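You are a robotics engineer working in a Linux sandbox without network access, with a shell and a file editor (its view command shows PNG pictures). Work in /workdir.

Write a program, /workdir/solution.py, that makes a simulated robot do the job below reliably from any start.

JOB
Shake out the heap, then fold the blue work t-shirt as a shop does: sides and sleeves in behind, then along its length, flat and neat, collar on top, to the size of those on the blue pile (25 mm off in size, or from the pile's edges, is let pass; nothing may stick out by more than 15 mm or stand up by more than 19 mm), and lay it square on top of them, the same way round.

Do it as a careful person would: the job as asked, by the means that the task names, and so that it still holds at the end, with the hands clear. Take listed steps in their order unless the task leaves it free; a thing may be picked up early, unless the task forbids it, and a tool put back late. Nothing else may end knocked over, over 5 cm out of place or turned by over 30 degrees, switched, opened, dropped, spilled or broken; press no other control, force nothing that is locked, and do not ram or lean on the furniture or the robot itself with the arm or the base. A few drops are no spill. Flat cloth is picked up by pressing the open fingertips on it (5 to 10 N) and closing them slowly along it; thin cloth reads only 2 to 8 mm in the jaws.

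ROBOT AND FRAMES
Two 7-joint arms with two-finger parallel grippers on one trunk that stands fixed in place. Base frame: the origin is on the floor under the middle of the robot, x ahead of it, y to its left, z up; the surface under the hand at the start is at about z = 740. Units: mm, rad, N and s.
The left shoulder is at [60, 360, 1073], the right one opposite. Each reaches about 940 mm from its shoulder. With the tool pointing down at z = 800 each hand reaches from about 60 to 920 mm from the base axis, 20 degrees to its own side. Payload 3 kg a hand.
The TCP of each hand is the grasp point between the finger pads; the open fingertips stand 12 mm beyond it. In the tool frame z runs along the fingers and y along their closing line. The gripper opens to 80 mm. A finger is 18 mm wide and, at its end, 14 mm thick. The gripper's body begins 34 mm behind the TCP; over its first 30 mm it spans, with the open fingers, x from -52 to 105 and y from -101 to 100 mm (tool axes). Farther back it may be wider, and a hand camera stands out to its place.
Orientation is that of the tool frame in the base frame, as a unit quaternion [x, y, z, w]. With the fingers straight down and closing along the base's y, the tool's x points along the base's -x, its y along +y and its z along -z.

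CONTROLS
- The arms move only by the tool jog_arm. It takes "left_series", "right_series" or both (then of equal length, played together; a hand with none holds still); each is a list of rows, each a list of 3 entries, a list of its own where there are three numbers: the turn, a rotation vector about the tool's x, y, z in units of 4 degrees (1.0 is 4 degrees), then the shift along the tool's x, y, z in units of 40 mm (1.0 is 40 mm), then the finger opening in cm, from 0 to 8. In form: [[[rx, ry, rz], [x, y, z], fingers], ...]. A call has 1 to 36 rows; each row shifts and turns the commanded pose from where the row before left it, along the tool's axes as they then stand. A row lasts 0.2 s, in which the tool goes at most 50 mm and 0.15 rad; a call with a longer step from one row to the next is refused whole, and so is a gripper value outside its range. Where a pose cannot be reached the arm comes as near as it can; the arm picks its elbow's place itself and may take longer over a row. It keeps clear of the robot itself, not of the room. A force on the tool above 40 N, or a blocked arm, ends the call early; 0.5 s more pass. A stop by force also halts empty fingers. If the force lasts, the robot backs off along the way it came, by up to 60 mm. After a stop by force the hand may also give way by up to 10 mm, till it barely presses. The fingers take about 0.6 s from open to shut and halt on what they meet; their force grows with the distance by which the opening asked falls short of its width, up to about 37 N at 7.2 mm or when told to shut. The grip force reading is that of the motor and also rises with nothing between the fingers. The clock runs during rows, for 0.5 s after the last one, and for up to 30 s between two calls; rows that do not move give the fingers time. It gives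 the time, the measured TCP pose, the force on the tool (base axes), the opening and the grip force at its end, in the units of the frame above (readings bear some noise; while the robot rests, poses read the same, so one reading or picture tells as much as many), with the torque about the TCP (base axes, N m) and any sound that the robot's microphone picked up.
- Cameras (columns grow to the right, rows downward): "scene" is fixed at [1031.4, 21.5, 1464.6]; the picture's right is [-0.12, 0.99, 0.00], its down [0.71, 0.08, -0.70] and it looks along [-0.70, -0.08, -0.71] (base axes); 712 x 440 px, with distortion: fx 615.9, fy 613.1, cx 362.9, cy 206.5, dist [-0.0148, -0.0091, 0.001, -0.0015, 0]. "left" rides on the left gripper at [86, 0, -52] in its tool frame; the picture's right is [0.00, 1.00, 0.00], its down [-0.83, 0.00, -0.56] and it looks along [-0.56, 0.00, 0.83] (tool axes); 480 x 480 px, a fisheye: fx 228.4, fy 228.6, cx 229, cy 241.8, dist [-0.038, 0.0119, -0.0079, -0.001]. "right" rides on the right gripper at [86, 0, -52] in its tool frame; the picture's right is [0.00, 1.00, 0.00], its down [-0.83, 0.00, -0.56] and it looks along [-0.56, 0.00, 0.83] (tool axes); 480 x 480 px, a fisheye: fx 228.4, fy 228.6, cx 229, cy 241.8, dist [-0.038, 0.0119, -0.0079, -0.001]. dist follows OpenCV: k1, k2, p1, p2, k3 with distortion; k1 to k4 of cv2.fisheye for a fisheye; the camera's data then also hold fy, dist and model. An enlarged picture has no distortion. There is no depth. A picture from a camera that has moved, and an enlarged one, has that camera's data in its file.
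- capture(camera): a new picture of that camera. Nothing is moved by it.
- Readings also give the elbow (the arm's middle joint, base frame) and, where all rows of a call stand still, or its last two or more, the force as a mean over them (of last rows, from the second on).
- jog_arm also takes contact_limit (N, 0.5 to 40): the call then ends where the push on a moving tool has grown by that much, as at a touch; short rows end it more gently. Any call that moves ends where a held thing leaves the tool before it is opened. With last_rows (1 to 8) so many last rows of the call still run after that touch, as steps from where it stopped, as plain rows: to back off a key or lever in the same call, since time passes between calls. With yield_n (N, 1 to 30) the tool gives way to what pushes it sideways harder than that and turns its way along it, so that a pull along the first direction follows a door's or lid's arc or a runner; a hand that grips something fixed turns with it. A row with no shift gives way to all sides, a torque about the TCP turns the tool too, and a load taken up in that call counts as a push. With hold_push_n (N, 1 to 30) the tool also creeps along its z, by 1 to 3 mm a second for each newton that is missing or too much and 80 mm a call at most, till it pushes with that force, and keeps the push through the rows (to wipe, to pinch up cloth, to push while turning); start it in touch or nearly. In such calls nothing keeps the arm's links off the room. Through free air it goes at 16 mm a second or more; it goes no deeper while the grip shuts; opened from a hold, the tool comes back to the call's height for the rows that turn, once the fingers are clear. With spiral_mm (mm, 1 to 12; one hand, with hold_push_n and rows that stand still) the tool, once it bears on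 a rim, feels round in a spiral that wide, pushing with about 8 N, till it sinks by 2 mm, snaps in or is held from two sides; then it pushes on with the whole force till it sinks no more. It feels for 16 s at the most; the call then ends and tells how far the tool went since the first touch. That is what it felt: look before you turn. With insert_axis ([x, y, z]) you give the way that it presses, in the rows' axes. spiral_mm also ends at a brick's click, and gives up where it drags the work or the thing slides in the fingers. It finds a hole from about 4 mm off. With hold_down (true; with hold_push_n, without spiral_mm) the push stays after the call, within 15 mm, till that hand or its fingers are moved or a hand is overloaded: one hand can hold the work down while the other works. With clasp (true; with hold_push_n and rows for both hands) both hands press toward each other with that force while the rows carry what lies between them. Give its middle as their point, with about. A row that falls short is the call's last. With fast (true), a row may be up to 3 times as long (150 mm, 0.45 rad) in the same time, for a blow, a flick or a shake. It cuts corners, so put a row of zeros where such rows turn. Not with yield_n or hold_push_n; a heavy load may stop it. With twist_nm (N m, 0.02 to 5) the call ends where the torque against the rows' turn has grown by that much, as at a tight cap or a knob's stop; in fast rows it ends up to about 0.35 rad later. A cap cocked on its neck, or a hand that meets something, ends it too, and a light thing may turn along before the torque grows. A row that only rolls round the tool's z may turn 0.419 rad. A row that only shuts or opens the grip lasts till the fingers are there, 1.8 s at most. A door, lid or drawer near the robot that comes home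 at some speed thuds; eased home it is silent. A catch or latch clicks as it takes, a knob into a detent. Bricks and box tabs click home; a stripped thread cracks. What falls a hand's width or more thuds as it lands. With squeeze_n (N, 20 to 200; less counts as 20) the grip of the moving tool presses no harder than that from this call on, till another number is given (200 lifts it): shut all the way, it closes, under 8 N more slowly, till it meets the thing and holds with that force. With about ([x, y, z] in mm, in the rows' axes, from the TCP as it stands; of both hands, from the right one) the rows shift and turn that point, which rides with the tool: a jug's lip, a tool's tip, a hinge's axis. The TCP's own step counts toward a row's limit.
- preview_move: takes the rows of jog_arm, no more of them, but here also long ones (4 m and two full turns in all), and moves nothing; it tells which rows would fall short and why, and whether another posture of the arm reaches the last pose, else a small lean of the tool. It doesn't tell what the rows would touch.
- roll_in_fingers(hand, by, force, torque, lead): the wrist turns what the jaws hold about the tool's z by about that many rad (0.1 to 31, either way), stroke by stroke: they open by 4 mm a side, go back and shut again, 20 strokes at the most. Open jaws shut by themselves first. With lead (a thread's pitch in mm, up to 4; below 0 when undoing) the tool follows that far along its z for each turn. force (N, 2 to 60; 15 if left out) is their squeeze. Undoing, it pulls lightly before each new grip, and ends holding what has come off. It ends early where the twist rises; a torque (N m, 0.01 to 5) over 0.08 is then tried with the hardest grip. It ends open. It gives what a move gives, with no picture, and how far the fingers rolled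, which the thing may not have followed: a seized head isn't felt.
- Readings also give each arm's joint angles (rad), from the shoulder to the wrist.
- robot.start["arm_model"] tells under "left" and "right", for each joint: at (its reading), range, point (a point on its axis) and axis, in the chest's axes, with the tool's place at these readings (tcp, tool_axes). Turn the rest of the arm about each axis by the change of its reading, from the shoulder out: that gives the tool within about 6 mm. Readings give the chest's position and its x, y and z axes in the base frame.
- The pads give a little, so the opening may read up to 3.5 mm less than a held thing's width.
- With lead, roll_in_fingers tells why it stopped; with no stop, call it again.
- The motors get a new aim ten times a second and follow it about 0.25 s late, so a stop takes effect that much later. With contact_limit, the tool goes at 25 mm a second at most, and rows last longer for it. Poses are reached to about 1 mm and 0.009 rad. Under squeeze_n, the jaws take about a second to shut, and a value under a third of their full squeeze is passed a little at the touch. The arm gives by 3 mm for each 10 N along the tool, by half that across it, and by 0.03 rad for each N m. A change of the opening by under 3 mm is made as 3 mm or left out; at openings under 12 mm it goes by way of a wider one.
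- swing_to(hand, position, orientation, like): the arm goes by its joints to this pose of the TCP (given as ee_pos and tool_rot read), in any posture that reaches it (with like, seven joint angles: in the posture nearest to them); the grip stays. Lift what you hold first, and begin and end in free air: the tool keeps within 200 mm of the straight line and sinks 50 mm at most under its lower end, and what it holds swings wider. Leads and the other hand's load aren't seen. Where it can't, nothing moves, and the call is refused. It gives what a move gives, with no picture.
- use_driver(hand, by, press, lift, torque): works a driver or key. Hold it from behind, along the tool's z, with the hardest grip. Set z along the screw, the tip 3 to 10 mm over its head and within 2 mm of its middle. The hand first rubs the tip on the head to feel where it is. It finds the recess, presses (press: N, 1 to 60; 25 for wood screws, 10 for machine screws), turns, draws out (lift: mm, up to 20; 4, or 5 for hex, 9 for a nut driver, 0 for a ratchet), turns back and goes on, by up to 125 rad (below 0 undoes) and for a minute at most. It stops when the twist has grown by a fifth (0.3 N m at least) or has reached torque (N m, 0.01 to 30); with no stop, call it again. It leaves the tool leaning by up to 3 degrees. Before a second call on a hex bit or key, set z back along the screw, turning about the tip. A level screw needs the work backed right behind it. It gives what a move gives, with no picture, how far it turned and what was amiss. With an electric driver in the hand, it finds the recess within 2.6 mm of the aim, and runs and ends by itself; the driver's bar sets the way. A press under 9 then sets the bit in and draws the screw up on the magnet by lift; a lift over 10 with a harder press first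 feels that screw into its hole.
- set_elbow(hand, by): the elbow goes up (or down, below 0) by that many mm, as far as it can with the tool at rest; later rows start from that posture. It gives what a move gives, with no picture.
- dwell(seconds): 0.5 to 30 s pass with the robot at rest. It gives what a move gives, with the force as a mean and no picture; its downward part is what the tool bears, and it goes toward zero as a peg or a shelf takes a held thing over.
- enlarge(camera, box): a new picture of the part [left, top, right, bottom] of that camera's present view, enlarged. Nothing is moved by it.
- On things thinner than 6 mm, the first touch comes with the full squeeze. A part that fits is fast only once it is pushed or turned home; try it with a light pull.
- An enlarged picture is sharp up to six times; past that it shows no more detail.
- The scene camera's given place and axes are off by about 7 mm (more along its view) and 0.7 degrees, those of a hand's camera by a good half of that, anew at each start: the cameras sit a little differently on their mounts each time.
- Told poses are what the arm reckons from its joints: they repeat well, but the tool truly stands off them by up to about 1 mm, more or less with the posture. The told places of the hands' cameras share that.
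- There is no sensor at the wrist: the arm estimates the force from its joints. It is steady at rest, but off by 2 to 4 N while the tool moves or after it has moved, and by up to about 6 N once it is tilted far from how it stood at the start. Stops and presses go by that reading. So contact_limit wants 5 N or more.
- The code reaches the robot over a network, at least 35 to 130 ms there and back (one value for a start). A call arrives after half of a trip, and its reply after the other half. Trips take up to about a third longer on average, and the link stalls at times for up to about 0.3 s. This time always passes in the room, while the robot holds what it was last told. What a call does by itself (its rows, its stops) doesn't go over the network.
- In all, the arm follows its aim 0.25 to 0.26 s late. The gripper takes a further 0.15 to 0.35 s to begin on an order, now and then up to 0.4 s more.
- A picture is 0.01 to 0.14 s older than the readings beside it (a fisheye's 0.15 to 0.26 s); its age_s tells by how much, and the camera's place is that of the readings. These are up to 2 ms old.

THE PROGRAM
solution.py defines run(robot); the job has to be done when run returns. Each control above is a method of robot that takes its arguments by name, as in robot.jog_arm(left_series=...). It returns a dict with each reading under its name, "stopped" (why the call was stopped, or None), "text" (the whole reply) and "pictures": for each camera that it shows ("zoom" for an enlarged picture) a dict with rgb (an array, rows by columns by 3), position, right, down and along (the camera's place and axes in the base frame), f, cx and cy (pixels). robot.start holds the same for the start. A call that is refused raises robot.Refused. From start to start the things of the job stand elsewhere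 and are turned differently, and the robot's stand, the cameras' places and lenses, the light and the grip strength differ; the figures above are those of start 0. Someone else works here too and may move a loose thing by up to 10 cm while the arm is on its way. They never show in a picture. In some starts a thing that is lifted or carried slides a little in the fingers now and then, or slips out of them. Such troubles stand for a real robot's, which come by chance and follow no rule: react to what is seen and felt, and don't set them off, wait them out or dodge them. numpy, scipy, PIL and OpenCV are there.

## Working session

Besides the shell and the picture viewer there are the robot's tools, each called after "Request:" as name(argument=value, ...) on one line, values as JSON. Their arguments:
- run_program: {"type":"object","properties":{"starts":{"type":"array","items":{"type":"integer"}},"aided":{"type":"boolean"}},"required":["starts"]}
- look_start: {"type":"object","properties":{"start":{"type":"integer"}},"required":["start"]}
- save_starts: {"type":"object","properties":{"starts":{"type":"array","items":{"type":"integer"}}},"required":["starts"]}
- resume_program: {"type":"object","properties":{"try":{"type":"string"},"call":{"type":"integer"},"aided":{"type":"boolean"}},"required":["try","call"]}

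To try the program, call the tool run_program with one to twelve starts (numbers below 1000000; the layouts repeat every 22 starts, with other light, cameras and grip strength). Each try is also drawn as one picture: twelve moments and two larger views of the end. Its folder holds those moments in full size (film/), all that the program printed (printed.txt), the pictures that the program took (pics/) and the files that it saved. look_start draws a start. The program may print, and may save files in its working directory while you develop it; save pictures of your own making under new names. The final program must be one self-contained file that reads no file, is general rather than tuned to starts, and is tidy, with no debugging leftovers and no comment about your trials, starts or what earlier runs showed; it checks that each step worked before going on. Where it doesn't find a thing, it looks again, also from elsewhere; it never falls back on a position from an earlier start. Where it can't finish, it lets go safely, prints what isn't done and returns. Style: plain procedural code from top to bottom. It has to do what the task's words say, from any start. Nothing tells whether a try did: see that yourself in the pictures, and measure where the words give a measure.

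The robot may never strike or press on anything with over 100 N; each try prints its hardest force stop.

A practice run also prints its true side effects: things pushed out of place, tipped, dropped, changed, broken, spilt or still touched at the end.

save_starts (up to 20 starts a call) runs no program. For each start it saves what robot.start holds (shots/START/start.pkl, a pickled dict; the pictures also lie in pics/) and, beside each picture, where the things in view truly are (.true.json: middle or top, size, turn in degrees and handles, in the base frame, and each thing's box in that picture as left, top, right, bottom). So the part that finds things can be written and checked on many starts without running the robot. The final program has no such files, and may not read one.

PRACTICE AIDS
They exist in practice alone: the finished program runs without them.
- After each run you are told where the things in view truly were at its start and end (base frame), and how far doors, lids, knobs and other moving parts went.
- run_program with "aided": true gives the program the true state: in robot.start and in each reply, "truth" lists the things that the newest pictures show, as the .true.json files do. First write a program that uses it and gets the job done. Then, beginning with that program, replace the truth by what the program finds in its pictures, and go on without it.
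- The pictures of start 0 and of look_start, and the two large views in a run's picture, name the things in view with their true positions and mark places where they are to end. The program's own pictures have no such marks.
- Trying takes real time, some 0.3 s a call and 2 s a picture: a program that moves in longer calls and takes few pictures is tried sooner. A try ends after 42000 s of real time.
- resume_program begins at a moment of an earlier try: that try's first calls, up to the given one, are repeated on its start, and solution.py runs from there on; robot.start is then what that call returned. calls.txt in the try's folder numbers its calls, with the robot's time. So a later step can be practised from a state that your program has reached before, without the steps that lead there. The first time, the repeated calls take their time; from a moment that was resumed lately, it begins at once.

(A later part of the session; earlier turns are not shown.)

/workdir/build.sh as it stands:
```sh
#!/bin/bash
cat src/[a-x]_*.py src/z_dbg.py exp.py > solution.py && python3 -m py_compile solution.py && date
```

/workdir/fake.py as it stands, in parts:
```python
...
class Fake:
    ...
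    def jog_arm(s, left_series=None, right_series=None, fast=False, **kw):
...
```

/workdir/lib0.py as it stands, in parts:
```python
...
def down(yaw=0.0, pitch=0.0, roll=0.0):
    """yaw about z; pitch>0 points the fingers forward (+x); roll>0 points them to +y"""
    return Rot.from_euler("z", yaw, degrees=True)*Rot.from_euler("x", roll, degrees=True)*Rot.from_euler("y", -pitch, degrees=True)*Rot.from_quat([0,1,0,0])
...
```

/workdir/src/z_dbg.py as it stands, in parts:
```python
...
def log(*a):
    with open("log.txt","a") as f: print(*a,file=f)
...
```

View /workdir/m.png

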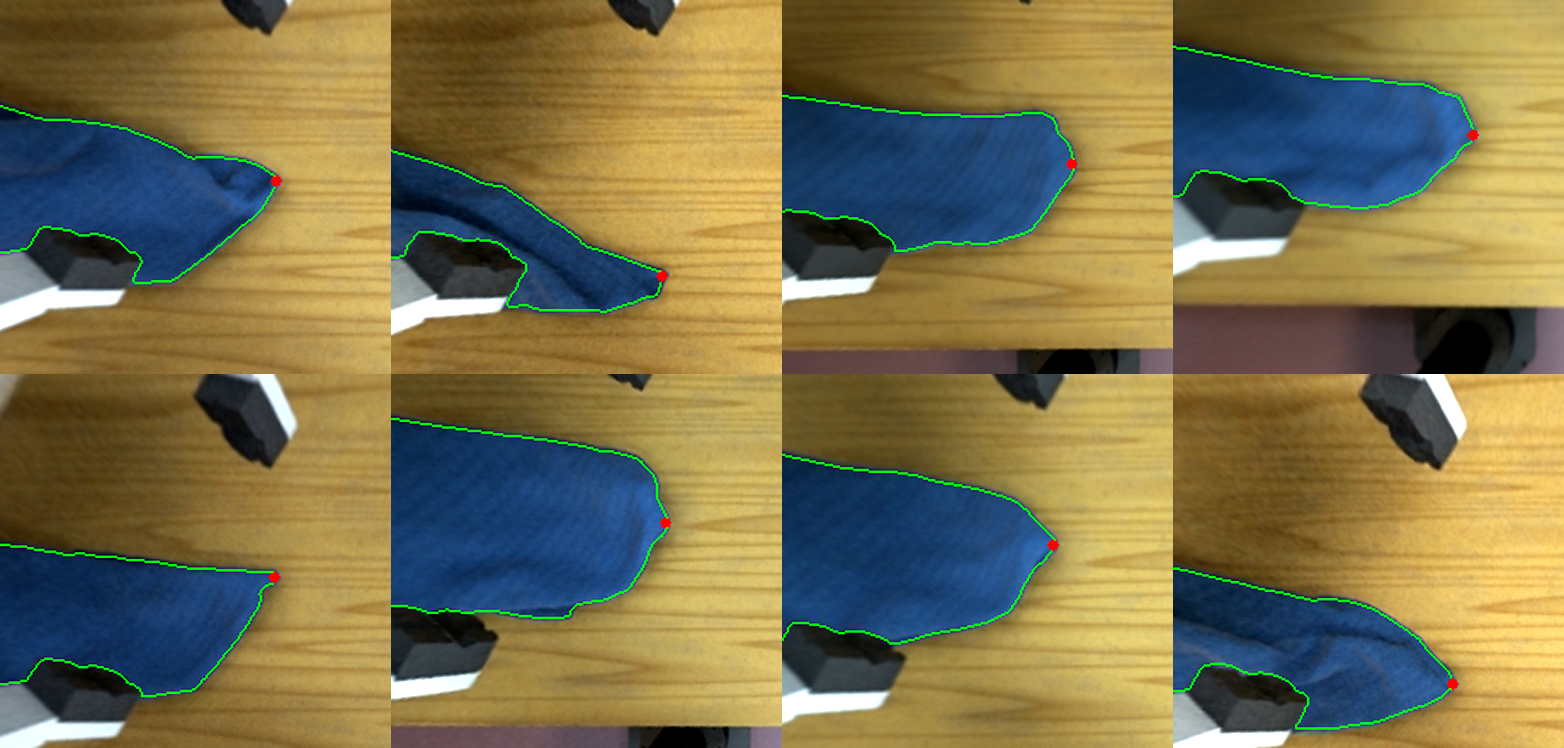

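```bash
cd /workdir && python3 - <<'E'
import re,glob
for k in (0,3,6):
    t0=0; out=[]
    for l in open(f'runs/009_start{k}/log.txt'):
        m=re.match(r'\s+jog t=([\d.]+) rows=(\d+)(.*)',l)
        if m:
            t=float(m[1]); n=int(m[2]); extra=t-t0-0.2*n-0.5
            if extra>1.6: out.append(f"{t:.0f}: n={n} +{extra:.1f} "+' '.join(re.findall(r'\| (\w) \[[^\]]*\] err=\[[^,]*,[^,]*,([^\]]*)\].*? w=([\d.]+)',m[3]).__str__().split()))
            t0=t
    print(k,*out,sep='\n  ')
E
grep -h -c "rows=0" runs/009_start*/log.txt; grep -h "swing" runs/009*/log.txt | cut -c1-200; cut -c1-170 runs/009_start0/log.txt | sed -n '3,30p' | grep jog | sed 's/err=.*deg//'
```

```text
0
  12: n=5 +2.8 [('l', ' 0.5', '60.1')]
  21: n=8 +6.3 [('l', ' 1.4', '6.2')]
  40: n=8 +6.3 [('r', ' 4.7', '6.2')]
  79: n=0 +2.7 [('l', ' 0.0', '29.6')]
  94: n=8 +6.5 [('l', ' 3.5', '3.1'), ('r', ' 3.9', '3.5')]
3
  23: n=8 +11.2 [('l', ' 0.8', '6.4')]
  41: n=8 +6.0 [('r', ' 2.3', '6.4')]
  56: n=0 +3.4 [('l', ' 0.0', '60.2')]
  67: n=8 +5.8 [('l', ' 4.1', '4.2')]
  87: n=3 +1.6 [('l', ' 1.9', '29.4'), ('r', ' 0.4', '30.4')]
  109: n=8 +11.1 [('l', ' 3.3', '3.5'), ('r', ' 2.8', '3.8')]
6
  37: n=3 +1.6 [('l', ' 0.2', '59.4')]
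  41: n=0 +2.3 [('l', ' 0.0', '59.4')]
  48: n=8 +1.8 [('l', ' 3.6', '3.8')]
  68: n=0 +2.4 [('l', ' 0.0', '44.5')]
1
5
3
1
4
2
[swing refused it found no way there; nothing moved] t=99.9 wall=1218 own [[794, -397, 756], [550, -470, 752], [503, 22, 741], [677, -32, 749]] neck [728, 161, 742] top 790.0 open 0.55
[swing refused it found no way there; nothing moved] t=112.7 wall=1271 own [[193, -391, 667], [208, 28, 712], [712, 85, 752], [718, -466, 757]] neck [827, -229, 743] top 771.0 open 0.82
[swing refused it found no way there; nothing moved] t=131.2 wall=1378 own [[303, -303, 759], [331, 140, 748], [751, 172, 754], [729, -343, 748]] neck [846, -75, 742] top 786.0 open 0.76
   jog t=3.6 rows=2 | l [589, 6, 1120]  F=[0, 0, 0] w=80.0 q=[0.4, 0.4, 0.2, 1.3] 
   jog t=5.3 rows=2 | l [659, -18, 1119]  F=[-1, 1, 0] w=80.0 q=[0.5, 1.0, 0.2, 0.4]  left hand out of reach, approached as far as the arm c
   jog t=7.5 rows=4 | r [584, -560, 1120]  F=[0, 0, 3] w=80.0 q=[-0.6, 0.4, -0.1, 1.6] 
   jog t=11.8 rows=5 | l [518, 30, 780]  F=[-1, -1, 0] w=60.1 q=[0.4, 0.6, 0.2, 2.1] 
   jog t=12.9 rows=3 | l [519, 29, 756]  F=[0, 1, 0] w=60.1 q=[0.4, 0.6, 0.2, 2.1] 
   jog t=21.3 rows=8 | l [519, 30, 756]  F=[0, -1, 0] w=6.2 q=[0.4, 0.6, 0.2, 2.1] 
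   jog t=25.8 rows=17 | l [554, -1, 1661]  F=[0, 1, -2] w=6.2 q=[0.5, -0.1, 0.1, 1.3] 
   jog t=29.3 rows=10 | l [554, 169, 1233]  F=
   jog t=30.6 rows=3 | r [607, -155, 778]  F=[-1, 0, 1] w=55.0 q=[0.1, 0.6, 0.2, 2.1] 
   jog t=31.7 rows=3 | r [609, -155, 757]  F=[-3, -2, 11] w=54.6 q=[0.1, 0.7, 0.2, 2.0] 
   jog t=40.1 rows=8 | r [610, -155, 757]  F=[-1, -1, 10] w=6.2 q=[0.1, 0.7, 0.2, 2.0] 
   jog t=42.8 rows=10 | r [474, -424, 1300]  F
   jog t=44.9 rows=8 | r [774, -425, 971]  F=[-1,
   jog t=46.1 rows=3 | l [803, 175, 812]  F=[0, 2, 2] w=5.1 q=[0.7, 1.2, -0.8, 1.1] 
   jog t=48.2 rows=3 | l [802, 174, 811]  F=[-1, 1, 2] w=59.7 q=[0.7, 1.2, -0.8, 1.1] 
   jog t=49.2 rows=2 | l [803, 173, 960]  F=[0, 0, -1] w=59.7 q=[0.7, 1.0, -0.9, 1.1] 
   jog t=51.3 rows=4 | l [535, -73, 1040]  F=[-1, 0, 0] w=59.7 q=[1.6, 0.7, -1.2, 1.5] 
   jog t=53.5 rows=4 | l [597, -30, 777]  F=[0, 0, 1] w=49.5 q=[1.3, 1.0, -0.8, 1.7] 
   jog t=54.6 rows=3 | l [598, -30, 755]  F=[-1, 0, 8] w=49.5 q=[1.3, 1.1, -0.8, 1.6] 
   jog t=58.0 rows=8 | l [599, -30, 755]  F=[-1, -1, 8] w=3.5 q=[1.3, 1.1, -0.8, 1.6] 
```

```bash
cd /workdir && mkdir -p old && cp -r src old/src009 && cat > src/a_core.py <<'E'
import cv2
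import numpy as np
from scipy import ndimage, optimize
from scipy.spatial.transform import Rotation

HANDS = ("left", "right")
SHOULDER = {"left": np.array([60.0, 360.0, 1073.0]), "right": np.array([60.0, -360.0, 1073.0])}
TABLE = 740.0
TIP = 12.0                                  # the fingertips stand this far beyond the TCP
MAP_X, MAP_Y, CELL = 1150.0, 500.0, 2.0     # far left corner and cell of the table map
MAP_SHAPE = (500, 800)

state = {}


class Setback(Exception):
    """A step did not work out."""


def vec(*values):
    return np.array(values, float)


def unit(v):
    return np.asarray(v, float) / np.linalg.norm(v)


def heading(v):
    return float(np.degrees(np.arctan2(v[1], v[0])))


def turned(v, degrees):
    c, s = np.cos(np.radians(degrees)), np.sin(np.radians(degrees))
    return np.asarray(v, float) @ np.array([[c, s], [-s, c]])


def near_angle(angle, wanted, period=360.0):
    return (angle - wanted + period / 2) % period - period / 2 + wanted


# ---------------------------------------------------------------- motion
# A hand's goal is (x, y, height of the fingertips over the table, yaw, pitch, opening).
# At yaw 0 the camera is on the robot's side of the fingers and they close along y;
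# a positive pitch leans the fingers away from the camera.

def tool_pose(hand, goal):
    """The TCP's pose for a goal; the tool leans outward or inward as far as the arm's reach asks."""
    x, y, height, yaw, pitch = goal[:5]
    position = vec(x, y, TABLE + TIP + height)
    offset = position - SHOULDER[hand]
    outward = unit(offset * [1, 1, 0])
    leans = np.radians(np.arange(-50, 100, 0.25))
    total = leans + np.radians(pitch) * np.cos(np.radians(yaw - heading(outward)))
    wrist = np.hypot(np.hypot(*offset[:2]) - 207 * np.sin(total) - 88 * np.cos(total),
                     offset[2] + 207 * np.cos(total) - 88 * np.sin(total))
    lean = leans[np.argmin(np.abs(leans) + 0.1 * np.abs(wrist - np.clip(wrist, 250, 695)))]
    upright = Rotation.from_euler("ZY", [yaw, -pitch], degrees=True) * Rotation.from_quat([0, 1, 0, 0])
    return position, Rotation.from_rotvec(lean * np.cross(outward, [0, 0, 1])) * upright


def measured(hand):
    reply = state["reply"]
    return np.array(reply[hand + "_ee_pos"], float), Rotation.from_quat(reply[hand + "_tool_rot"])


def width(hand):
    return state["reply"][hand + "_grip_width"]


def place(hand):
    return state["goal"][hand][:3].copy()


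def take_up(hand):
    """Goes on from where the hand really is."""
    position, orientation = state["pose"][hand] = measured(hand)
    goal = state["goal"][hand]
    goal[:3] = position - [0, 0, TABLE + TIP]
    twist = (orientation * tool_pose(hand, goal)[1].inv()).as_rotvec(degrees=True)[2]
    goal[3] += twist


def begin(robot):
    state.update(robot=robot, reply=robot.start, pose={}, goal={})
    for hand in HANDS:
        state["goal"][hand] = vec(0, 0, 0, 0, 0, width(hand) if width(hand) > 15 else 0)
        take_up(hand)


def play(paths, **options):
    """Runs each hand through its list of (goal, position, orientation), one to a row."""
    for first in range(0, len(next(iter(paths.values()))), 36):
        series = {}
        for hand, path in paths.items():
            rows = series[hand + "_series"] = []
            for goal, position, orientation in path[first:first + 36]:
                back = state["pose"][hand][1].inv()
                rows.append([((back * orientation).as_rotvec(degrees=True) / 4).tolist(),
                             (back.apply(position - state["pose"][hand][0]) / 40).tolist(), float(goal[5]) / 10])
                state["pose"][hand], state["goal"][hand] = (position, orientation), goal.copy()
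        state["reply"] = state["robot"].jog_arm(**series, **options)
        dbg_reply(paths)
        astray = any(np.linalg.norm(measured(h)[0] - state["pose"][h][0]) > 16
                     or (measured(h)[1].inv() * state["pose"][h][1]).magnitude() > 0.07 for h in paths)
        if astray or state["reply"]["stopped"] or "out of reach" in state["reply"]["text"]:
            for hand in paths:
                take_up(hand)
            return False
    return True


def leg(starts, ends, speed):
    """The rows that take the hands together from one goal to the next; the speed is in mm a second."""
    slip = {h: (starts[h][2] * tool_pose(h, starts[h][0])[1].inv()).as_rotvec() for h in ends}

    def at(hand, t):
        goal = starts[hand][0] + t * (ends[hand] - starts[hand][0])
        position, orientation = tool_pose(hand, goal)
        return goal, position, Rotation.from_rotvec((1 - t) * slip[hand]) * orientation

    times = np.linspace(0, 1, 41)
    effort = np.full(40, 1e-6)
    for hand in ends:
        _, positions, orientations = zip(*(at(hand, t) for t in times))
        orientations = Rotation.concatenate(orientations)
        effort = np.maximum.reduce([effort, np.linalg.norm(np.diff(positions, axis=0), axis=1) / (0.2 * speed),
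                                    (orientations[:-1].inv() * orientations[1:]).magnitude() / 0.27])
    total = np.r_[0, np.cumsum(effort)]
    count = max(1, int(np.ceil(total[-1] - 0.01)))
    return {h: [at(h, t) for t in np.interp(np.arange(1, count + 1) / count * total[-1], total, times)] for h in ends}


def route(speed, rest=0, after=None, **goals):
    """Rows through each hand's list of goals; what a goal leaves out or gives as None stays as it is."""
    goals = {h: g if isinstance(g, list) else [g] for h, g in goals.items()}
    paths = after or {h: [] for h in goals}
    for k in range(max(len(g) for g in goals.values())):
        starts = {h: paths[h][-1] if paths[h] else (state["goal"][h], *state["pose"][h]) for h in goals}
        ends = {}
        for hand, goal in goals.items():
            given = tuple(goal[min(k, len(goal) - 1)]) + (None,) * 6
            ends[hand] = vec(*(old if new is None else new for old, new in zip(starts[hand][0], given)))
        for hand, rows in leg(starts, ends, speed).items():
            paths[hand] += rows
    return {h: path + path[-1:] * rest for h, path in paths.items()}


def move(speed, rest=0, **goals):
    return play(route(speed, rest, **goals), fast=True)


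def work_fingers(hands, opening, rows, rest):
    """Brings the fingers to the opening over so many rows and lets them settle."""
    paths = {}
    for hand in hands:
        goal, (position, orientation) = state["goal"][hand], state["pose"][hand]
        steps = list(np.linspace(goal[5], opening, rows + 1)[1:]) + [opening] * rest
        paths[hand] = [(np.r_[goal[:5], w], position + [0, 0, 0.1 * ((len(steps) - k - 1) % 2)], orientation)
                       for k, w in enumerate(steps)]
    return play(paths)


def pinch(opening=50.0, thickness=2.0, above=70.0, **spots):
    """Presses the open fingertips on the cloth at each hand's (xy, yaw) and closes them."""
    for hand, (xy, yaw) in spots.items():
        along = tool_pose(hand, (*xy, 0, yaw, 0))[1].apply([0, 0, 1])
        spots[hand] = (xy - TIP * along[:2], yaw, -TIP * (1 + along[2]) + 9 * np.hypot(*along[:2]))
    move(500, **{h: [(*xy, thickness + above, yaw, 0, opening), (*xy, thickness + low + 20)]
                 for h, (xy, yaw, low) in spots.items()})
    goals = {}
    for hand, (xy, yaw, low) in spots.items():
        touch = vec(*xy, thickness + low) - np.clip(measured(hand)[0] - state["pose"][hand][0], -3, 3)
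        goals[hand] = [touch + [0, 0, 4], touch - [0, 0, 3]]
    play(route(60, **goals))
    work_fingers(spots, 0.0, *DBG["close"])
    dbg("pinched")
    return all(width(h) > 0.5 for h in spots)


def let_go(opening=30.0, rise=90.0, **slides):
    """Opens the fingers a little and draws them off the cloth, first sideways and then up."""
    work_fingers(slides, opening, 1, 2)
    move(300, **{h: [place(h) + [*slide, 4], place(h) + [*slide, rise]] for h, slide in slides.items()})


def untwist(hand, goal):
    """Swings a free hand to a goal if its arm has wound itself up about the shoulder."""
    angles = state["reply"][hand + "_joint angles"]
    if abs(angles[0] - angles[2]) < 2.0:
        return
    position, orientation = tool_pose(hand, goal)
    turn = -np.radians(heading(position - SHOULDER[hand]))
    try:
        state["reply"] = state["robot"].swing_to(
            hand=hand, position=position.tolist(), orientation=orientation.as_quat().tolist(),
            like=[0.7 * turn, 0.3, 0.3 * turn, 1.8, 0.0, 1.0, float(turn + np.radians(goal[3]))])
    except state["robot"].Refused as refusal:
        return dbg("swing refused " + str(refusal))
    state["goal"][hand][3:5] = goal[3:5]
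    take_up(hand)
    dbg_reply({hand: []})


# ---------------------------------------------------------------- pictures

def capture(camera):
    return state["robot"].capture(camera=camera)["pictures"][camera]


def sample(picture, points):
    """A hand camera's colours at a grid of points, and which of them it sees clear of the fingers."""
    d = (np.asarray(points) - picture["position"]).astype(np.float32)
    x, y, z = (d @ np.asarray(picture[axis], np.float32) for axis in ("right", "down", "along"))
    k = [float(c) for c in picture["dist"]]
    r = np.hypot(x, y) + 1e-6
    t = np.arctan2(r, z)
    t2 = t * t
    scale = t * (1 + t2 * (k[0] + t2 * (k[1] + t2 * (k[2] + t2 * k[3])))) / r
    u = picture["cx"] + picture["f"] * scale * x
    v = picture["cy"] + picture["fy"] * scale * y
    rows, columns = picture["rgb"].shape[:2]
    seen = (t < 1.0) & (u >= 0) & (v >= 0) & (u <= columns - 1) & (v <= rows - 1)
    seen &= y < z * np.where(np.abs(x) < 0.27 * z, 0.5, 0.25)
    rgb = cv2.remap(picture["rgb"], u.astype(np.float32), v.astype(np.float32), cv2.INTER_LINEAR)
    rgb[~seen] = 0
    return rgb, seen


def map_xy():
    rows, columns = np.indices(MAP_SHAPE, dtype=np.float32)
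    return np.stack([MAP_X - CELL * rows, MAP_Y - CELL * columns], -1)


XY = map_xy()


def from_above(picture, height):
    """The picture laid onto the plane that high over the table."""
    return sample(picture, np.concatenate([XY, np.full(MAP_SHAPE + (1,), TABLE + height, np.float32)], -1))


def look(height=350.0, **spots):
    """Holds each hand's camera over its spot and takes a picture."""
    goals = {h: (xy[0] + 95, xy[1], height, 0, -12, 80) for h, xy in spots.items()}
    for hand, goal in goals.items():
        untwist(hand, goal)
    move(500, rest=2, **goals)
    pictures = {hand: capture(hand) for hand in spots}
    dbg_keep(pictures)
    return pictures


def blueness(rgb):
    soft = cv2.GaussianBlur(rgb.astype(np.float32), (0, 0), 0.8)
    return (soft[..., 2] - soft[..., 0]) / (soft[..., 2] + soft[..., 0] + 12)


def tidy(mask, size=3):
    return ndimage.binary_fill_holes(cv2.morphologyEx(mask.astype(np.uint8), cv2.MORPH_OPEN, np.ones((size, size))))


def largest(mask):
    count, labels, stats, _ = cv2.connectedComponentsWithStats(mask.astype(np.uint8), connectivity=4)
    if count < 2:
        return np.zeros(mask.shape, bool)
    return labels == 1 + np.argmax(stats[1:, cv2.CC_STAT_AREA])


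def shirt_in(picture, height=4.0):
    """A view from above, the cells that show the shirt, and the points of its rim that are in plain view."""
    view, seen = from_above(picture, height)
    seen &= XY[..., 1] > state["pile_left"]
    mask = largest(tidy((blueness(view) > 0.15) & seen))
    if mask.sum() < 500:
        raise Setback("the shirt is not in view")
    rim = max(cv2.findContours(mask.astype(np.uint8), cv2.RETR_EXTERNAL, cv2.CHAIN_APPROX_NONE)[0], key=len)[:, 0]
    rim = rim[cv2.erode(seen.astype(np.uint8), np.ones((7, 7)))[rim[:, 1], rim[:, 0]] > 0]
    return view, mask, XY[rim[:, 1], rim[:, 0]].astype(float)


def tip_of(points, scores, depth=45.0):
    """The end of a patch of cloth that scores best, and the way that it points."""
    end = points[scores > scores.max() - 4].mean(0)
    near = points[np.linalg.norm(points - end, axis=1) < depth]
    return end, unit(end - near.mean(0))
E
cat > src/b_survey.py <<'E'


# ---------------------------------------------------------------- the table and the pile

def wood_mask(view, spot):
    """The cells that have the colour of the table top at the spot."""
    soft = cv2.GaussianBlur(view.astype(np.float32), (0, 0), 1.5)
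    tone = (soft[..., 1] - soft[..., 2]) / (soft[..., 1] + soft[..., 2] + 12)
    here = np.linalg.norm(XY - spot, axis=-1) < 60
    return tidy((tone > 0.6 * np.median(tone[here])) & (soft[..., 1] > 0.45 * np.median(soft[here][:, 1])), 5)


def survey():
    """Finds the table's near and left edges, and the pile."""
    pictures = look(390, left=(400, 120), right=(450, -680))
    view, seen = from_above(pictures["right"], 45)
    pile = largest(tidy((blueness(view) > 0.2) & seen & (XY[..., 1] < -400)))
    state["pile_xy"] = XY[pile].mean(0).astype(float)
    state["pile_left"] = float(XY[pile][:, 1].max() + 25)
    bare = vec(state["pile_xy"][0] - 60, state["pile_left"] + 120)
    wood = largest(wood_mask(from_above(pictures["right"], 0)[0], bare))
    columns = np.nonzero((XY[0, :, 1] < -250) & (XY[0, :, 1] > -900) & wood.any(0))[0]
    state["near"] = float(np.percentile([XY[wood[:, c], c, 0].min() for c in columns], 30))
    view = from_above(pictures["left"], 0)[0]
    wood = largest(wood_mask(view, vec(bare[0], -290)) | (blueness(view) > 0.2))
    rows = np.nonzero((abs(XY[:, 0, 0] - state["near"] - 190) < 170) & wood.any(1))[0]
    state["left"] = float(np.percentile([XY[r, wood[r], 1].max() for r in rows], 30))
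    dbg_img("table", view, wood); dbg("survey", near=state["near"], left=state["left"], pile=state["pile_xy"], pile_left=state["pile_left"])


# ---------------------------------------------------------------- the shirt's shape

# One side of the flat shirt, from the collar to the side seam: (out from the middle, up from the hem).
SIDE = np.array([(74, 665), (94, 649), (205, 610), (290, 567), (362, 510), (278, 396), (230, 405), (230, 300)], float)
HALF_BODY, LENGTH = 230.0, 665.0


def side_points(sign):
    lengths = np.r_[0, np.cumsum(np.linalg.norm(np.diff(SIDE, axis=0), axis=1))]
    along = np.arange(0, lengths[-1], 10.0)
    return np.stack([sign * np.interp(along, lengths, SIDE[:, 0]), np.interp(along, lengths, SIDE[:, 1])], -1)


def on_table(fit, points):
    """Where points of the flat shirt lie; a fit is the middle of the hem and the heading of the collar."""
    return fit[:2] + turned(points, fit[2] - 90)


def fit_side(rim, sign, expected, spread=50):
    """Lays the shoulder and sleeve over the rim; sign is 1 for the side to the right, looking to the collar.

    Gives the fit and its mean miss in mm."""
    blank = np.ones(MAP_SHAPE, np.uint8)
    blank[np.round((MAP_X - rim[:, 0]) / CELL).astype(int), np.round((MAP_Y - rim[:, 1]) / CELL).astype(int)] = 0
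    distance = CELL * cv2.distanceTransform(blank, cv2.DIST_L2, 5)

    def misses(points):
        cells = [(MAP_X - points[..., 0]) / CELL, (MAP_Y - points[..., 1]) / CELL]
        return np.minimum(ndimage.map_coordinates(distance, cells, order=1, cval=30), 30)

    model, armpit = side_points(sign), SIDE[6] * [sign, 1]
    trials = []
    for angle in np.arange(expected - spread, expected + spread + 1, 3.0):
        origins = rim[::3] - turned(armpit, angle - 90)
        scores = misses(origins[:, None] + turned(model, angle - 90)).mean(1)
        trials.append((scores.min(), *origins[np.argmin(scores)], angle))
    centre = model.mean(0)

    def as_fit(p):
        return np.r_[p[:2] - turned(centre, p[2] - 90), p[2]]

    first = np.array(min(trials)[1:])
    first[:2] = on_table(first, centre)
    best = optimize.minimize(lambda p: misses(on_table(as_fit(p), model)).mean(), first, method="Nelder-Mead",
                             options={"initial_simplex": first + np.vstack([np.zeros(3), np.diag([5, 5, 2])]),
                                      "xatol": 0.2, "fatol": 0.02})
    return as_fit(best.x), float(best.fun)


def fit_line(points):
    """A point on the straight edge that most of the points lie on, and its direction."""
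    dx, dy, x, y = cv2.fitLine(points.astype(np.float32), cv2.DIST_HUBER, 3, 0.01, 0.01).ravel()
    return vec(x, y), vec(dx, dy)
E
cat > src/c_unfold.py <<'E'


# ---------------------------------------------------------------- shaking out

def heap_tip():
    """Looks down on the heap and gives its most outstanding end and the way that it points."""
    middle = vec(state["near"] + 260, state["left"] - 170)
    for _ in range(3):
        view, mask, _ = shirt_in(look(330, left=(min(middle[0], 560) - 30, middle[1]))["left"], 8)
        points = XY[mask].astype(float)
        offset, middle = np.linalg.norm(points.mean(0) - middle), points.mean(0)
        if offset < 90:
            break
    end, outward = tip_of(points, np.linalg.norm(points - middle, axis=1))
    dbg_img("heap", view, mask, [end])
    return end, outward


def hold_by_diagonal():
    """Shakes the shirt out from one end and takes the end that then hangs lowest in the other hand."""
    near = state["near"]
    end, outward = heap_tip()
    move(500, right=(near + 200, -600, 330, 60, 0))
    pinch(60, 6, 140, left=(end - 22 * outward, np.clip(near_angle(heading(-outward), -70), -200, 60)))
    x = max(near + 170, 500)
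    rows = route(520, left=[(x, 20, 340, -20), (x, -40, 890, -40)])
    rows = route(700, 1, rows, left=[(x, -40, 790), (x, -40, 890)] * 2)
    play(route(300, 2, rows, left=(x, -230, 790)), fast=True)
    dbg("hang")
    move(300, rest=1, left=[(x, -120, 730), (x, 200, 560, -60), (x, 430, 470, -80)],
         right=[(None,), (None,), (x + 40, -170, 270, 60, -12)])
    view, mask, _ = shirt_in(capture("right"), 5)
    points = XY[mask].astype(float)
    end, outward = tip_of(points, -points[:, 1])
    dbg_img("tail", view, mask, [end]); dbg("tail", end=end, out=outward)
    pinch(50, 4, right=(end - 20 * outward, np.clip(near_angle(heading(-outward), 90), 30, 150)))


def hold_by_side():
    """Drags the diagonal over the table, so that a shoulder lies flat, and moves the left hand to it."""
    x, y = max(state["near"] + 80, 410), min(-380, state["left"] - 610)
    rows = route(450, 2, right=[(x + 60, place("right")[1] - 120, 290, 90), (x, y, 550, 90, 25)],
                 left=[(x + 60, y + 640, 550, -80), (x, y + 645, 550, -90, 25)])
    rows = route(350, 0, rows, right=[(x, y, 470), (x + 300, y, 220, 90, 10), (x + 310, y + 30, 220)],
                 left=[(x, y + 645, 470), (x + 300, y + 645, 220, -90, 10), (x + 330, y + 590, 60, -60, 0)])
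    play(rows, fast=True)
    let_go(55, 150, left=(0, 0))
    view, mask, rim = shirt_in(look(290, left=(x + 70, y + 370))["left"])
    fit, miss = fit_side(rim, -1, 125)
    spot = on_table(fit, (-138, 615))
    dbg_img("third", view, mask, [spot], [on_table(fit, side_points(-1))]); dbg("third", fit=fit, miss=miss)
    pinch(50, 2, left=(spot, near_angle(fit[2] + 180, -60)))


def tauten(steps=7):
    """Draws the hands apart until the cloth between them begins to pull."""
    def pull():
        return (state["reply"]["right_force"][1] - state["reply"]["left_force"][1]) / 2

    for _ in range(steps):
        log("   span", round(place("left")[1] - place("right")[1]), "pull", round(pull(), 1))
        if pull() > 3:
            break
        move(80, left=place("left") + [0, 7, 0], right=place("right") - [0, 7, 0])
    return place("left")[1] - place("right")[1]


def lay_sideways(span, yaw):
    """Hangs the shirt from its side, shakes it and drags it down onto the table toward the robot."""
    end = max(state["near"] + 15, 320)
    y = max(min(state["left"] - 75, 150), state["pile_left"] + 640)
    x = end + 260

    def both(x, height, spread):
        return {"left": (x, y, height, -90, 0), "right": (x, y - spread, height, yaw, 0)}

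    def through(speed, rest, after, *stations):
        return route(speed, rest, after, **{h: [s[h] for s in stations] for h in HANDS})

    if span is None:
        play(through(450, 0, None, both(x, 400, 440), both(x, 600, 515)), fast=True)
        span = tauten() - 10
        rows = None
    else:
        rows = through(350, 0, None, both(x + 30, 300, span), both(x, 600, span))
    rows = through(700, 1, rows, *[both(x, 510, span), both(x, 600, span)] * 2)
    far = min(end + 540, 885, state["near"] + 555)
    rows = through(300, 1, rows, both(far - 60, 540, span), both(far, 520, span))
    rows = through(250, 0, rows, both(far - 10, (far - end) / 1.12, span), both(end, 12 if yaw < 0 else 30, span))
    play(rows, fast=True)
    dbg("laid")
    let_go(left=(0, 25), right=(0, -20 if yaw < 0 else 0))
    return vec(end + 230, y - 300)


def look_along(middle):
    """The shirt's rim, each half as the nearer hand sees it."""
    pictures = look(left=middle + [0, 170], right=middle - [0, 170])
    views = {h: shirt_in(pictures[h]) for h in HANDS}
    rim = np.vstack([views["left"][2][views["left"][2][:, 1] > middle[1]],
                     views["right"][2][views["right"][2][:, 1] <= middle[1]]])
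    view = np.where(XY[..., 1:] > middle[1], views["left"][0], views["right"][0])
    return view, rim


def hem_corner(rim, up):
    """The far corner of the hem of a shirt that lies with its collar to the left."""
    out = turned(up, -90)
    scores = rim @ (out - up)
    return rim[scores > scores.max() - 3].mean(0)


def hold_by_fold_line(middle):
    """Takes the shirt, lying face up, at both ends of the line on which its far side is to be folded."""
    view, rim = look_along(middle)
    fit, miss = fit_side(rim, 1, 90, 30)
    up = turned([1, 0], fit[2])
    out = turned(up, -90)
    shoulder = on_table(fit, (136, 616))
    corner = hem_corner(rim, up)
    edge = rim[(np.abs((rim - corner) @ out + 92) < 12) & ((rim - corner) @ up < 120)]
    hem = edge.mean(0) + 15 * up
    dbg_img("faceup", view, None, [shoulder, corner, hem], [on_table(fit, side_points(1))]); dbg("faceup", fit=fit, miss=miss, span=np.linalg.norm(shoulder - hem))
    yaw = heading(shoulder - hem) - 180
    pinch(50, 2, left=(shoulder, yaw), right=(hem, yaw))
    return np.linalg.norm(shoulder - hem)
E
cat > src/d_fold.py <<'E'


# ---------------------------------------------------------------- folding

WIDTH = 277.0


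def crease_of(rim):
    """The near edge of the shirt: a point on it and the way to the collar."""
    low, high = rim[:, 1].min() + 60, rim[:, 1].max() - 70
    near = [rim[np.abs(rim[:, 1] - y) < 5] for y in np.arange(low, high, 10)]
    point, up = fit_line(np.array([p[np.argmin(p[:, 0])] for p in near if len(p)]))
    return point, up * np.sign(up[1])


def fold_far_side(middle):
    """Folds the far side and its sleeve over the back of the shirt, which lies face down."""
    view, rim = look_along(middle)
    fit, miss = fit_side(rim, 1, 90, 30)
    crease, up = crease_of(rim)
    out = turned(up, -90)
    corner = hem_corner(rim, up) + 14 * (up - out)
    inset = 22
    while True:
        sleeve = on_table(fit, vec(330, 468) - inset * unit((114, -84)))
        if np.linalg.norm(sleeve - SHOULDER["left"][:2]) < 865 or inset > 90:
            break
        inset += 4
    radial = heading(sleeve - SHOULDER["left"][:2])
    yaw = radial if np.linalg.norm(sleeve - SHOULDER["left"][:2]) > 775 or DBG["radial"] else heading(up) - 180
    dbg_img("facedown", view, None, [sleeve, corner, crease], [on_table(fit, side_points(1))]); dbg("facedown", fit=fit, miss=miss, inset=inset, yaw=yaw, hemwidth=(corner - crease) @ out + 14, armpit=(on_table(fit, SIDE[6]) - crease) @ out)
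    pinch(45, 2, left=(sleeve, yaw), right=(corner, heading(up) - 180))
    goals = {}
    for hand, spot in (("left", sleeve), ("right", corner)):
        flap = max((spot - crease) @ out - WIDTH, 20)
        line = spot - flap * out
        goals[hand] = [(*(line + along * flap * out), height, None, pitch) for along, height, pitch in
                       ((0.6, 0.55 * flap, 0), (0, 0.85 * flap, 0), (-0.6, 0.55 * flap + 5, -20), (-1, 18, -25))]
        if hand == "right" or yaw < -60:
            goals[hand] = [g[:3] for g in goals[hand]]
    move(220, **goals)
    let_go(24, left=-25 * out, right=-20 * out)
    return crease + WIDTH / 2 * out


def fold_length(middle):
    """Takes the strip by its shoulders, turns it collar to the robot and lays it down folded over."""
    view, rim = look_along(middle)
    crease, up = crease_of(rim)
    out = turned(up, -90)
    across, along = (rim - crease) @ out, (rim - crease) @ up
    widths = [across[np.abs(along - a) < 8].max() for a in np.linspace(along.min() + 30, along.max() - 60, 7)]
    spots = []
    for side in (widths[-1] - 24, 24):
        top = along[np.abs(across - side) < 6].max()
        spots.append(crease + side * out + (top - 16) * up)
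    span = np.linalg.norm(spots[0] - spots[1])
    hang = (spots[0] + spots[1] - 2 * crease) @ up / 2 - along.min()
    dbg_img("strip", view, None, spots); dbg("strip", widths=np.array(widths), span=span, hang=hang, length=np.ptp(along))
    yaw = heading(out)
    pinch(50, 4, left=(spots[0], yaw - 180), right=(spots[1], yaw))
    start = (spots[0] + spots[1]) / 2
    fold, y = max(state["near"] + 60, 350), min(state["left"] - 165, 60)

    def through(speed, rest, after, *stations):
        return route(speed, rest, after, **{
            hand: [(*(vec(x, y) + turned([side * span / 2, 0], turn)), height, turn - 90 - 90 * side)
                   for x, y, height, turn in stations] for hand, side in (("left", 1), ("right", -1))})

    rows = through(300, 0, None, (start[0] + 20, start[1] - 90, 200, 15), (start[0] + 70, y - 40, 450, 50),
                   (fold + 290, y, hang + 25, 90))
    play(through(300, 3, rows, (fold + 320, y, hang + 15, 90)), fast=True)
    dbg("hanging", "scene")
    rows = through(220, 1, None, (fold + 300, y, hang - 5, 90), (fold - 50, y, hang - 320, 90))
    play(through(220, 0, rows, (fold + 60, y, hang - 345, 90), (fold + 305, y, 30, 90)), fast=True)
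    let_go(24, left=(25, 0), right=(25, 0))
    return vec(fold + 170, y)
E
cat > src/z_dbg.py <<'E'
import time, pickle
DBG={"t0":time.time(),"n":0,"k":0,"close":(5,3),"radial":False,"calls":0}
def log(*a):
    with open("log.txt","a") as f: print(*a,file=f)
def truth():
    for t in state["reply"].get("truth", []):
        if t["name"].startswith("blue work"): DBG["truth"]=t
    return DBG.get("truth")
def ints(v): return np.round(np.asarray(v,float)).astype(int).tolist()
def dbg_keep(pictures):
    DBG["k"]+=1; pickle.dump((pictures,{k:v for k,v in state.items() if k in ("near","left","pile_left","pile_xy")},state["reply"].get("truth")),open(f"k{DBG['k']:02d}.pkl","wb"))
def dbg_reply(paths):
    r=state["reply"]; s=f"   jog t={r['time']:.1f} rows={len(next(iter(paths.values())))}"
    for h in paths:
        p,R=state["pose"][h]; q,Q=measured(h)
        s+=f" | {h[0]} {ints(q)} err={ints(q-p)} {np.degrees((R.inv()*Q).magnitude()):.1f}deg F={ints(r[h+'_force'])} w={width(h)} q={np.round(r[h+'_joint angles'],1).tolist()}"
    extra=[l for l in r["text"].split("\n") if not l.startswith(("time","left_","right_","chest","left joints","right joints")) and "so far" not in l]
    log(s, "!! "+r["stopped"] if r["stopped"] else "", *["!! "+e for e in extra if e!=r["stopped"]])
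def dbg(tag,*cams, **kw):
    r=state["reply"]; t=truth()
    log(f"[{tag}] t={r['time']:.1f} wall={time.time()-DBG['t0']:.0f}", *[f"{k}={np.round(np.asarray(v,float),1).tolist() if isinstance(v,(np.ndarray,float,np.floating)) else v}" for k,v in kw.items()], *([ "own",ints(t["own_corners"]),"neck",ints(t["neck"]),"top",t["top_z"],"open",t["lies_open"]] if t else []))
    if t:
        x={k:v for k,v in t.items() if k not in ("name","own_corners","neck","top_z","lies_open","corners","centre","box")}
        if x: log("    more",x)
    for c in cams: dbg_img(tag+"_"+c, capture(c)["rgb"])
def dbg_img(tag,rgb,mask=None,pts=(),lines=()):
    im=np.ascontiguousarray(rgb[...,::-1]); DBG["n"]+=1
    px=lambda p:(int(round((MAP_Y-p[1])/CELL)),int(round((MAP_X-p[0])/CELL)))
    if mask is not None: cv2.drawContours(im,cv2.findContours(mask.astype("u1"),cv2.RETR_EXTERNAL,cv2.CHAIN_APPROX_NONE)[0],-1,(0,255,0),1)
    for p in pts: cv2.circle(im,px(p),3,(0,0,255),-1)
    for l in lines: cv2.polylines(im,[np.array([px(p) for p in l])],False,(0,255,255),1)
    cv2.imwrite(f"d{DBG['n']:02d}_{tag}.png",im)
E
cat > exp.py <<'E'
def run(robot):
    begin(robot)
    c=ints(truth()["centre"][:2])
    k={649:0,585:3,613:2,607:6,536:1,496:5}.get(c[0],0)
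    DBG["close"]={0:(3,2),3:(1,4),2:(4,0)}.get(k,(5,3)); DBG["radial"]=k==5
    survey()
    hold_by_diagonal()
    hold_by_side()
    middle=lay_sideways(None,90)
    span=hold_by_fold_line(middle)
    middle=lay_sideways(span,-90)
    strip=fold_far_side(middle)
    packet=fold_length(vec(strip[0]+40,middle[1]))
    move(400,right=(packet[0],-420,300,0))
    view,mask,rim=shirt_in(look(left=packet)["left"],12)
    dbg_img("packet",view,mask); dbg("packet","scene",rect=np.r_[cv2.minAreaRect(rim.astype("f4"))[1]])
E
./build.sh; cat fake.py
```

```text
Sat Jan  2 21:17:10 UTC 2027
"""Kinematic stand-in for the robot: checks rows and reach offline."""
import numpy as np, pickle, kin
from scipy.spatial.transform import Rotation as Rot
class Fake:
    class Refused(Exception): pass
    def __init__(s, start=0):
        s.start=pickle.load(open(f'/workdir/shots/{start}/start.pkl','rb')); s.t=0
        s.q={h:np.array(s.start[h+'_joint angles']) for h in ('left','right')}
        s.cmd={h:(np.array(s.start[h+'_ee_pos']),Rot.from_quat(s.start[h+'_tool_rot'])) for h in s.q}; s.w={h:80 for h in s.q}
    def reply(s):
        r={'stopped':None,'text':'','time':s.t,'pictures':s.start['pictures']}
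        for h in s.q:
            p,R,_,_=kin.fk(h,s.q[h]); r[h+'_ee_pos']=p; r[h+'_tool_rot']=Rot.from_matrix(R).as_quat(); r[h+'_force']=[0,0,0]; r[h+'_grip_width']=max(s.w[h],3); r[h+'_joint angles']=s.q[h]
        return r
    def jog_arm(s, left_series=None, right_series=None, fast=False, **kw):
        n=len(left_series or right_series); s.t+=0.5+0.2*n; worst={}; gap=1e9
        for k in range(n):
            for h,rows in (('left',left_series),('right',right_series)):
                if not rows: continue
                t,d,g=rows[k]; assert np.linalg.norm(d)*40<=(150 if fast else 50)+1e-6 and np.radians(np.linalg.norm(t)*4)<=(0.45 if fast else 0.15)+1e-6 and 0<=g<=8,(rows[k])
                p,R=s.cmd[h]; p=p+R.apply(np.array(d)*40); R=R*Rot.from_rotvec(np.array(t)*4,degrees=True); s.cmd[h]=(p,R); s.w[h]=g*10
                s.q[h],e,a=kin.ik(h,p,R,s.q[h],25)
                if e+3*a>max(4,worst.get(h,[0])[0]): worst[h]=(e+3*a,k,n,np.round(p),round(e),round(a),np.round(s.q[h],2))
            P={}
            for h in s.q:
                t,R,pts,_=kin.fk(h,s.q[h]); body=[t-R[:,2]*65+R[:,1]*y for y in (-70,0,70)]+[t-R[:,2]*52+R[:,0]*70]
                P[h]=np.vstack([np.linspace(pts[3],pts[4],6),np.linspace(pts[4],pts[6],2),np.linspace(pts[6],t-R[:,2]*65,3),body])
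            gap=min(gap,np.linalg.norm(P['left'][:,None]-P['right'][None],axis=2).min())
        for h,v in worst.items(): print('  SHORT',f't={s.t:.1f}',h,*v[1:])
        if gap<150: print('  CLOSE',f't={s.t:.1f}',round(gap),np.round(s.cmd['left'][0]),np.round(s.cmd['right'][0]))
        return s.reply()
    def capture(s,camera): return s.reply()
```

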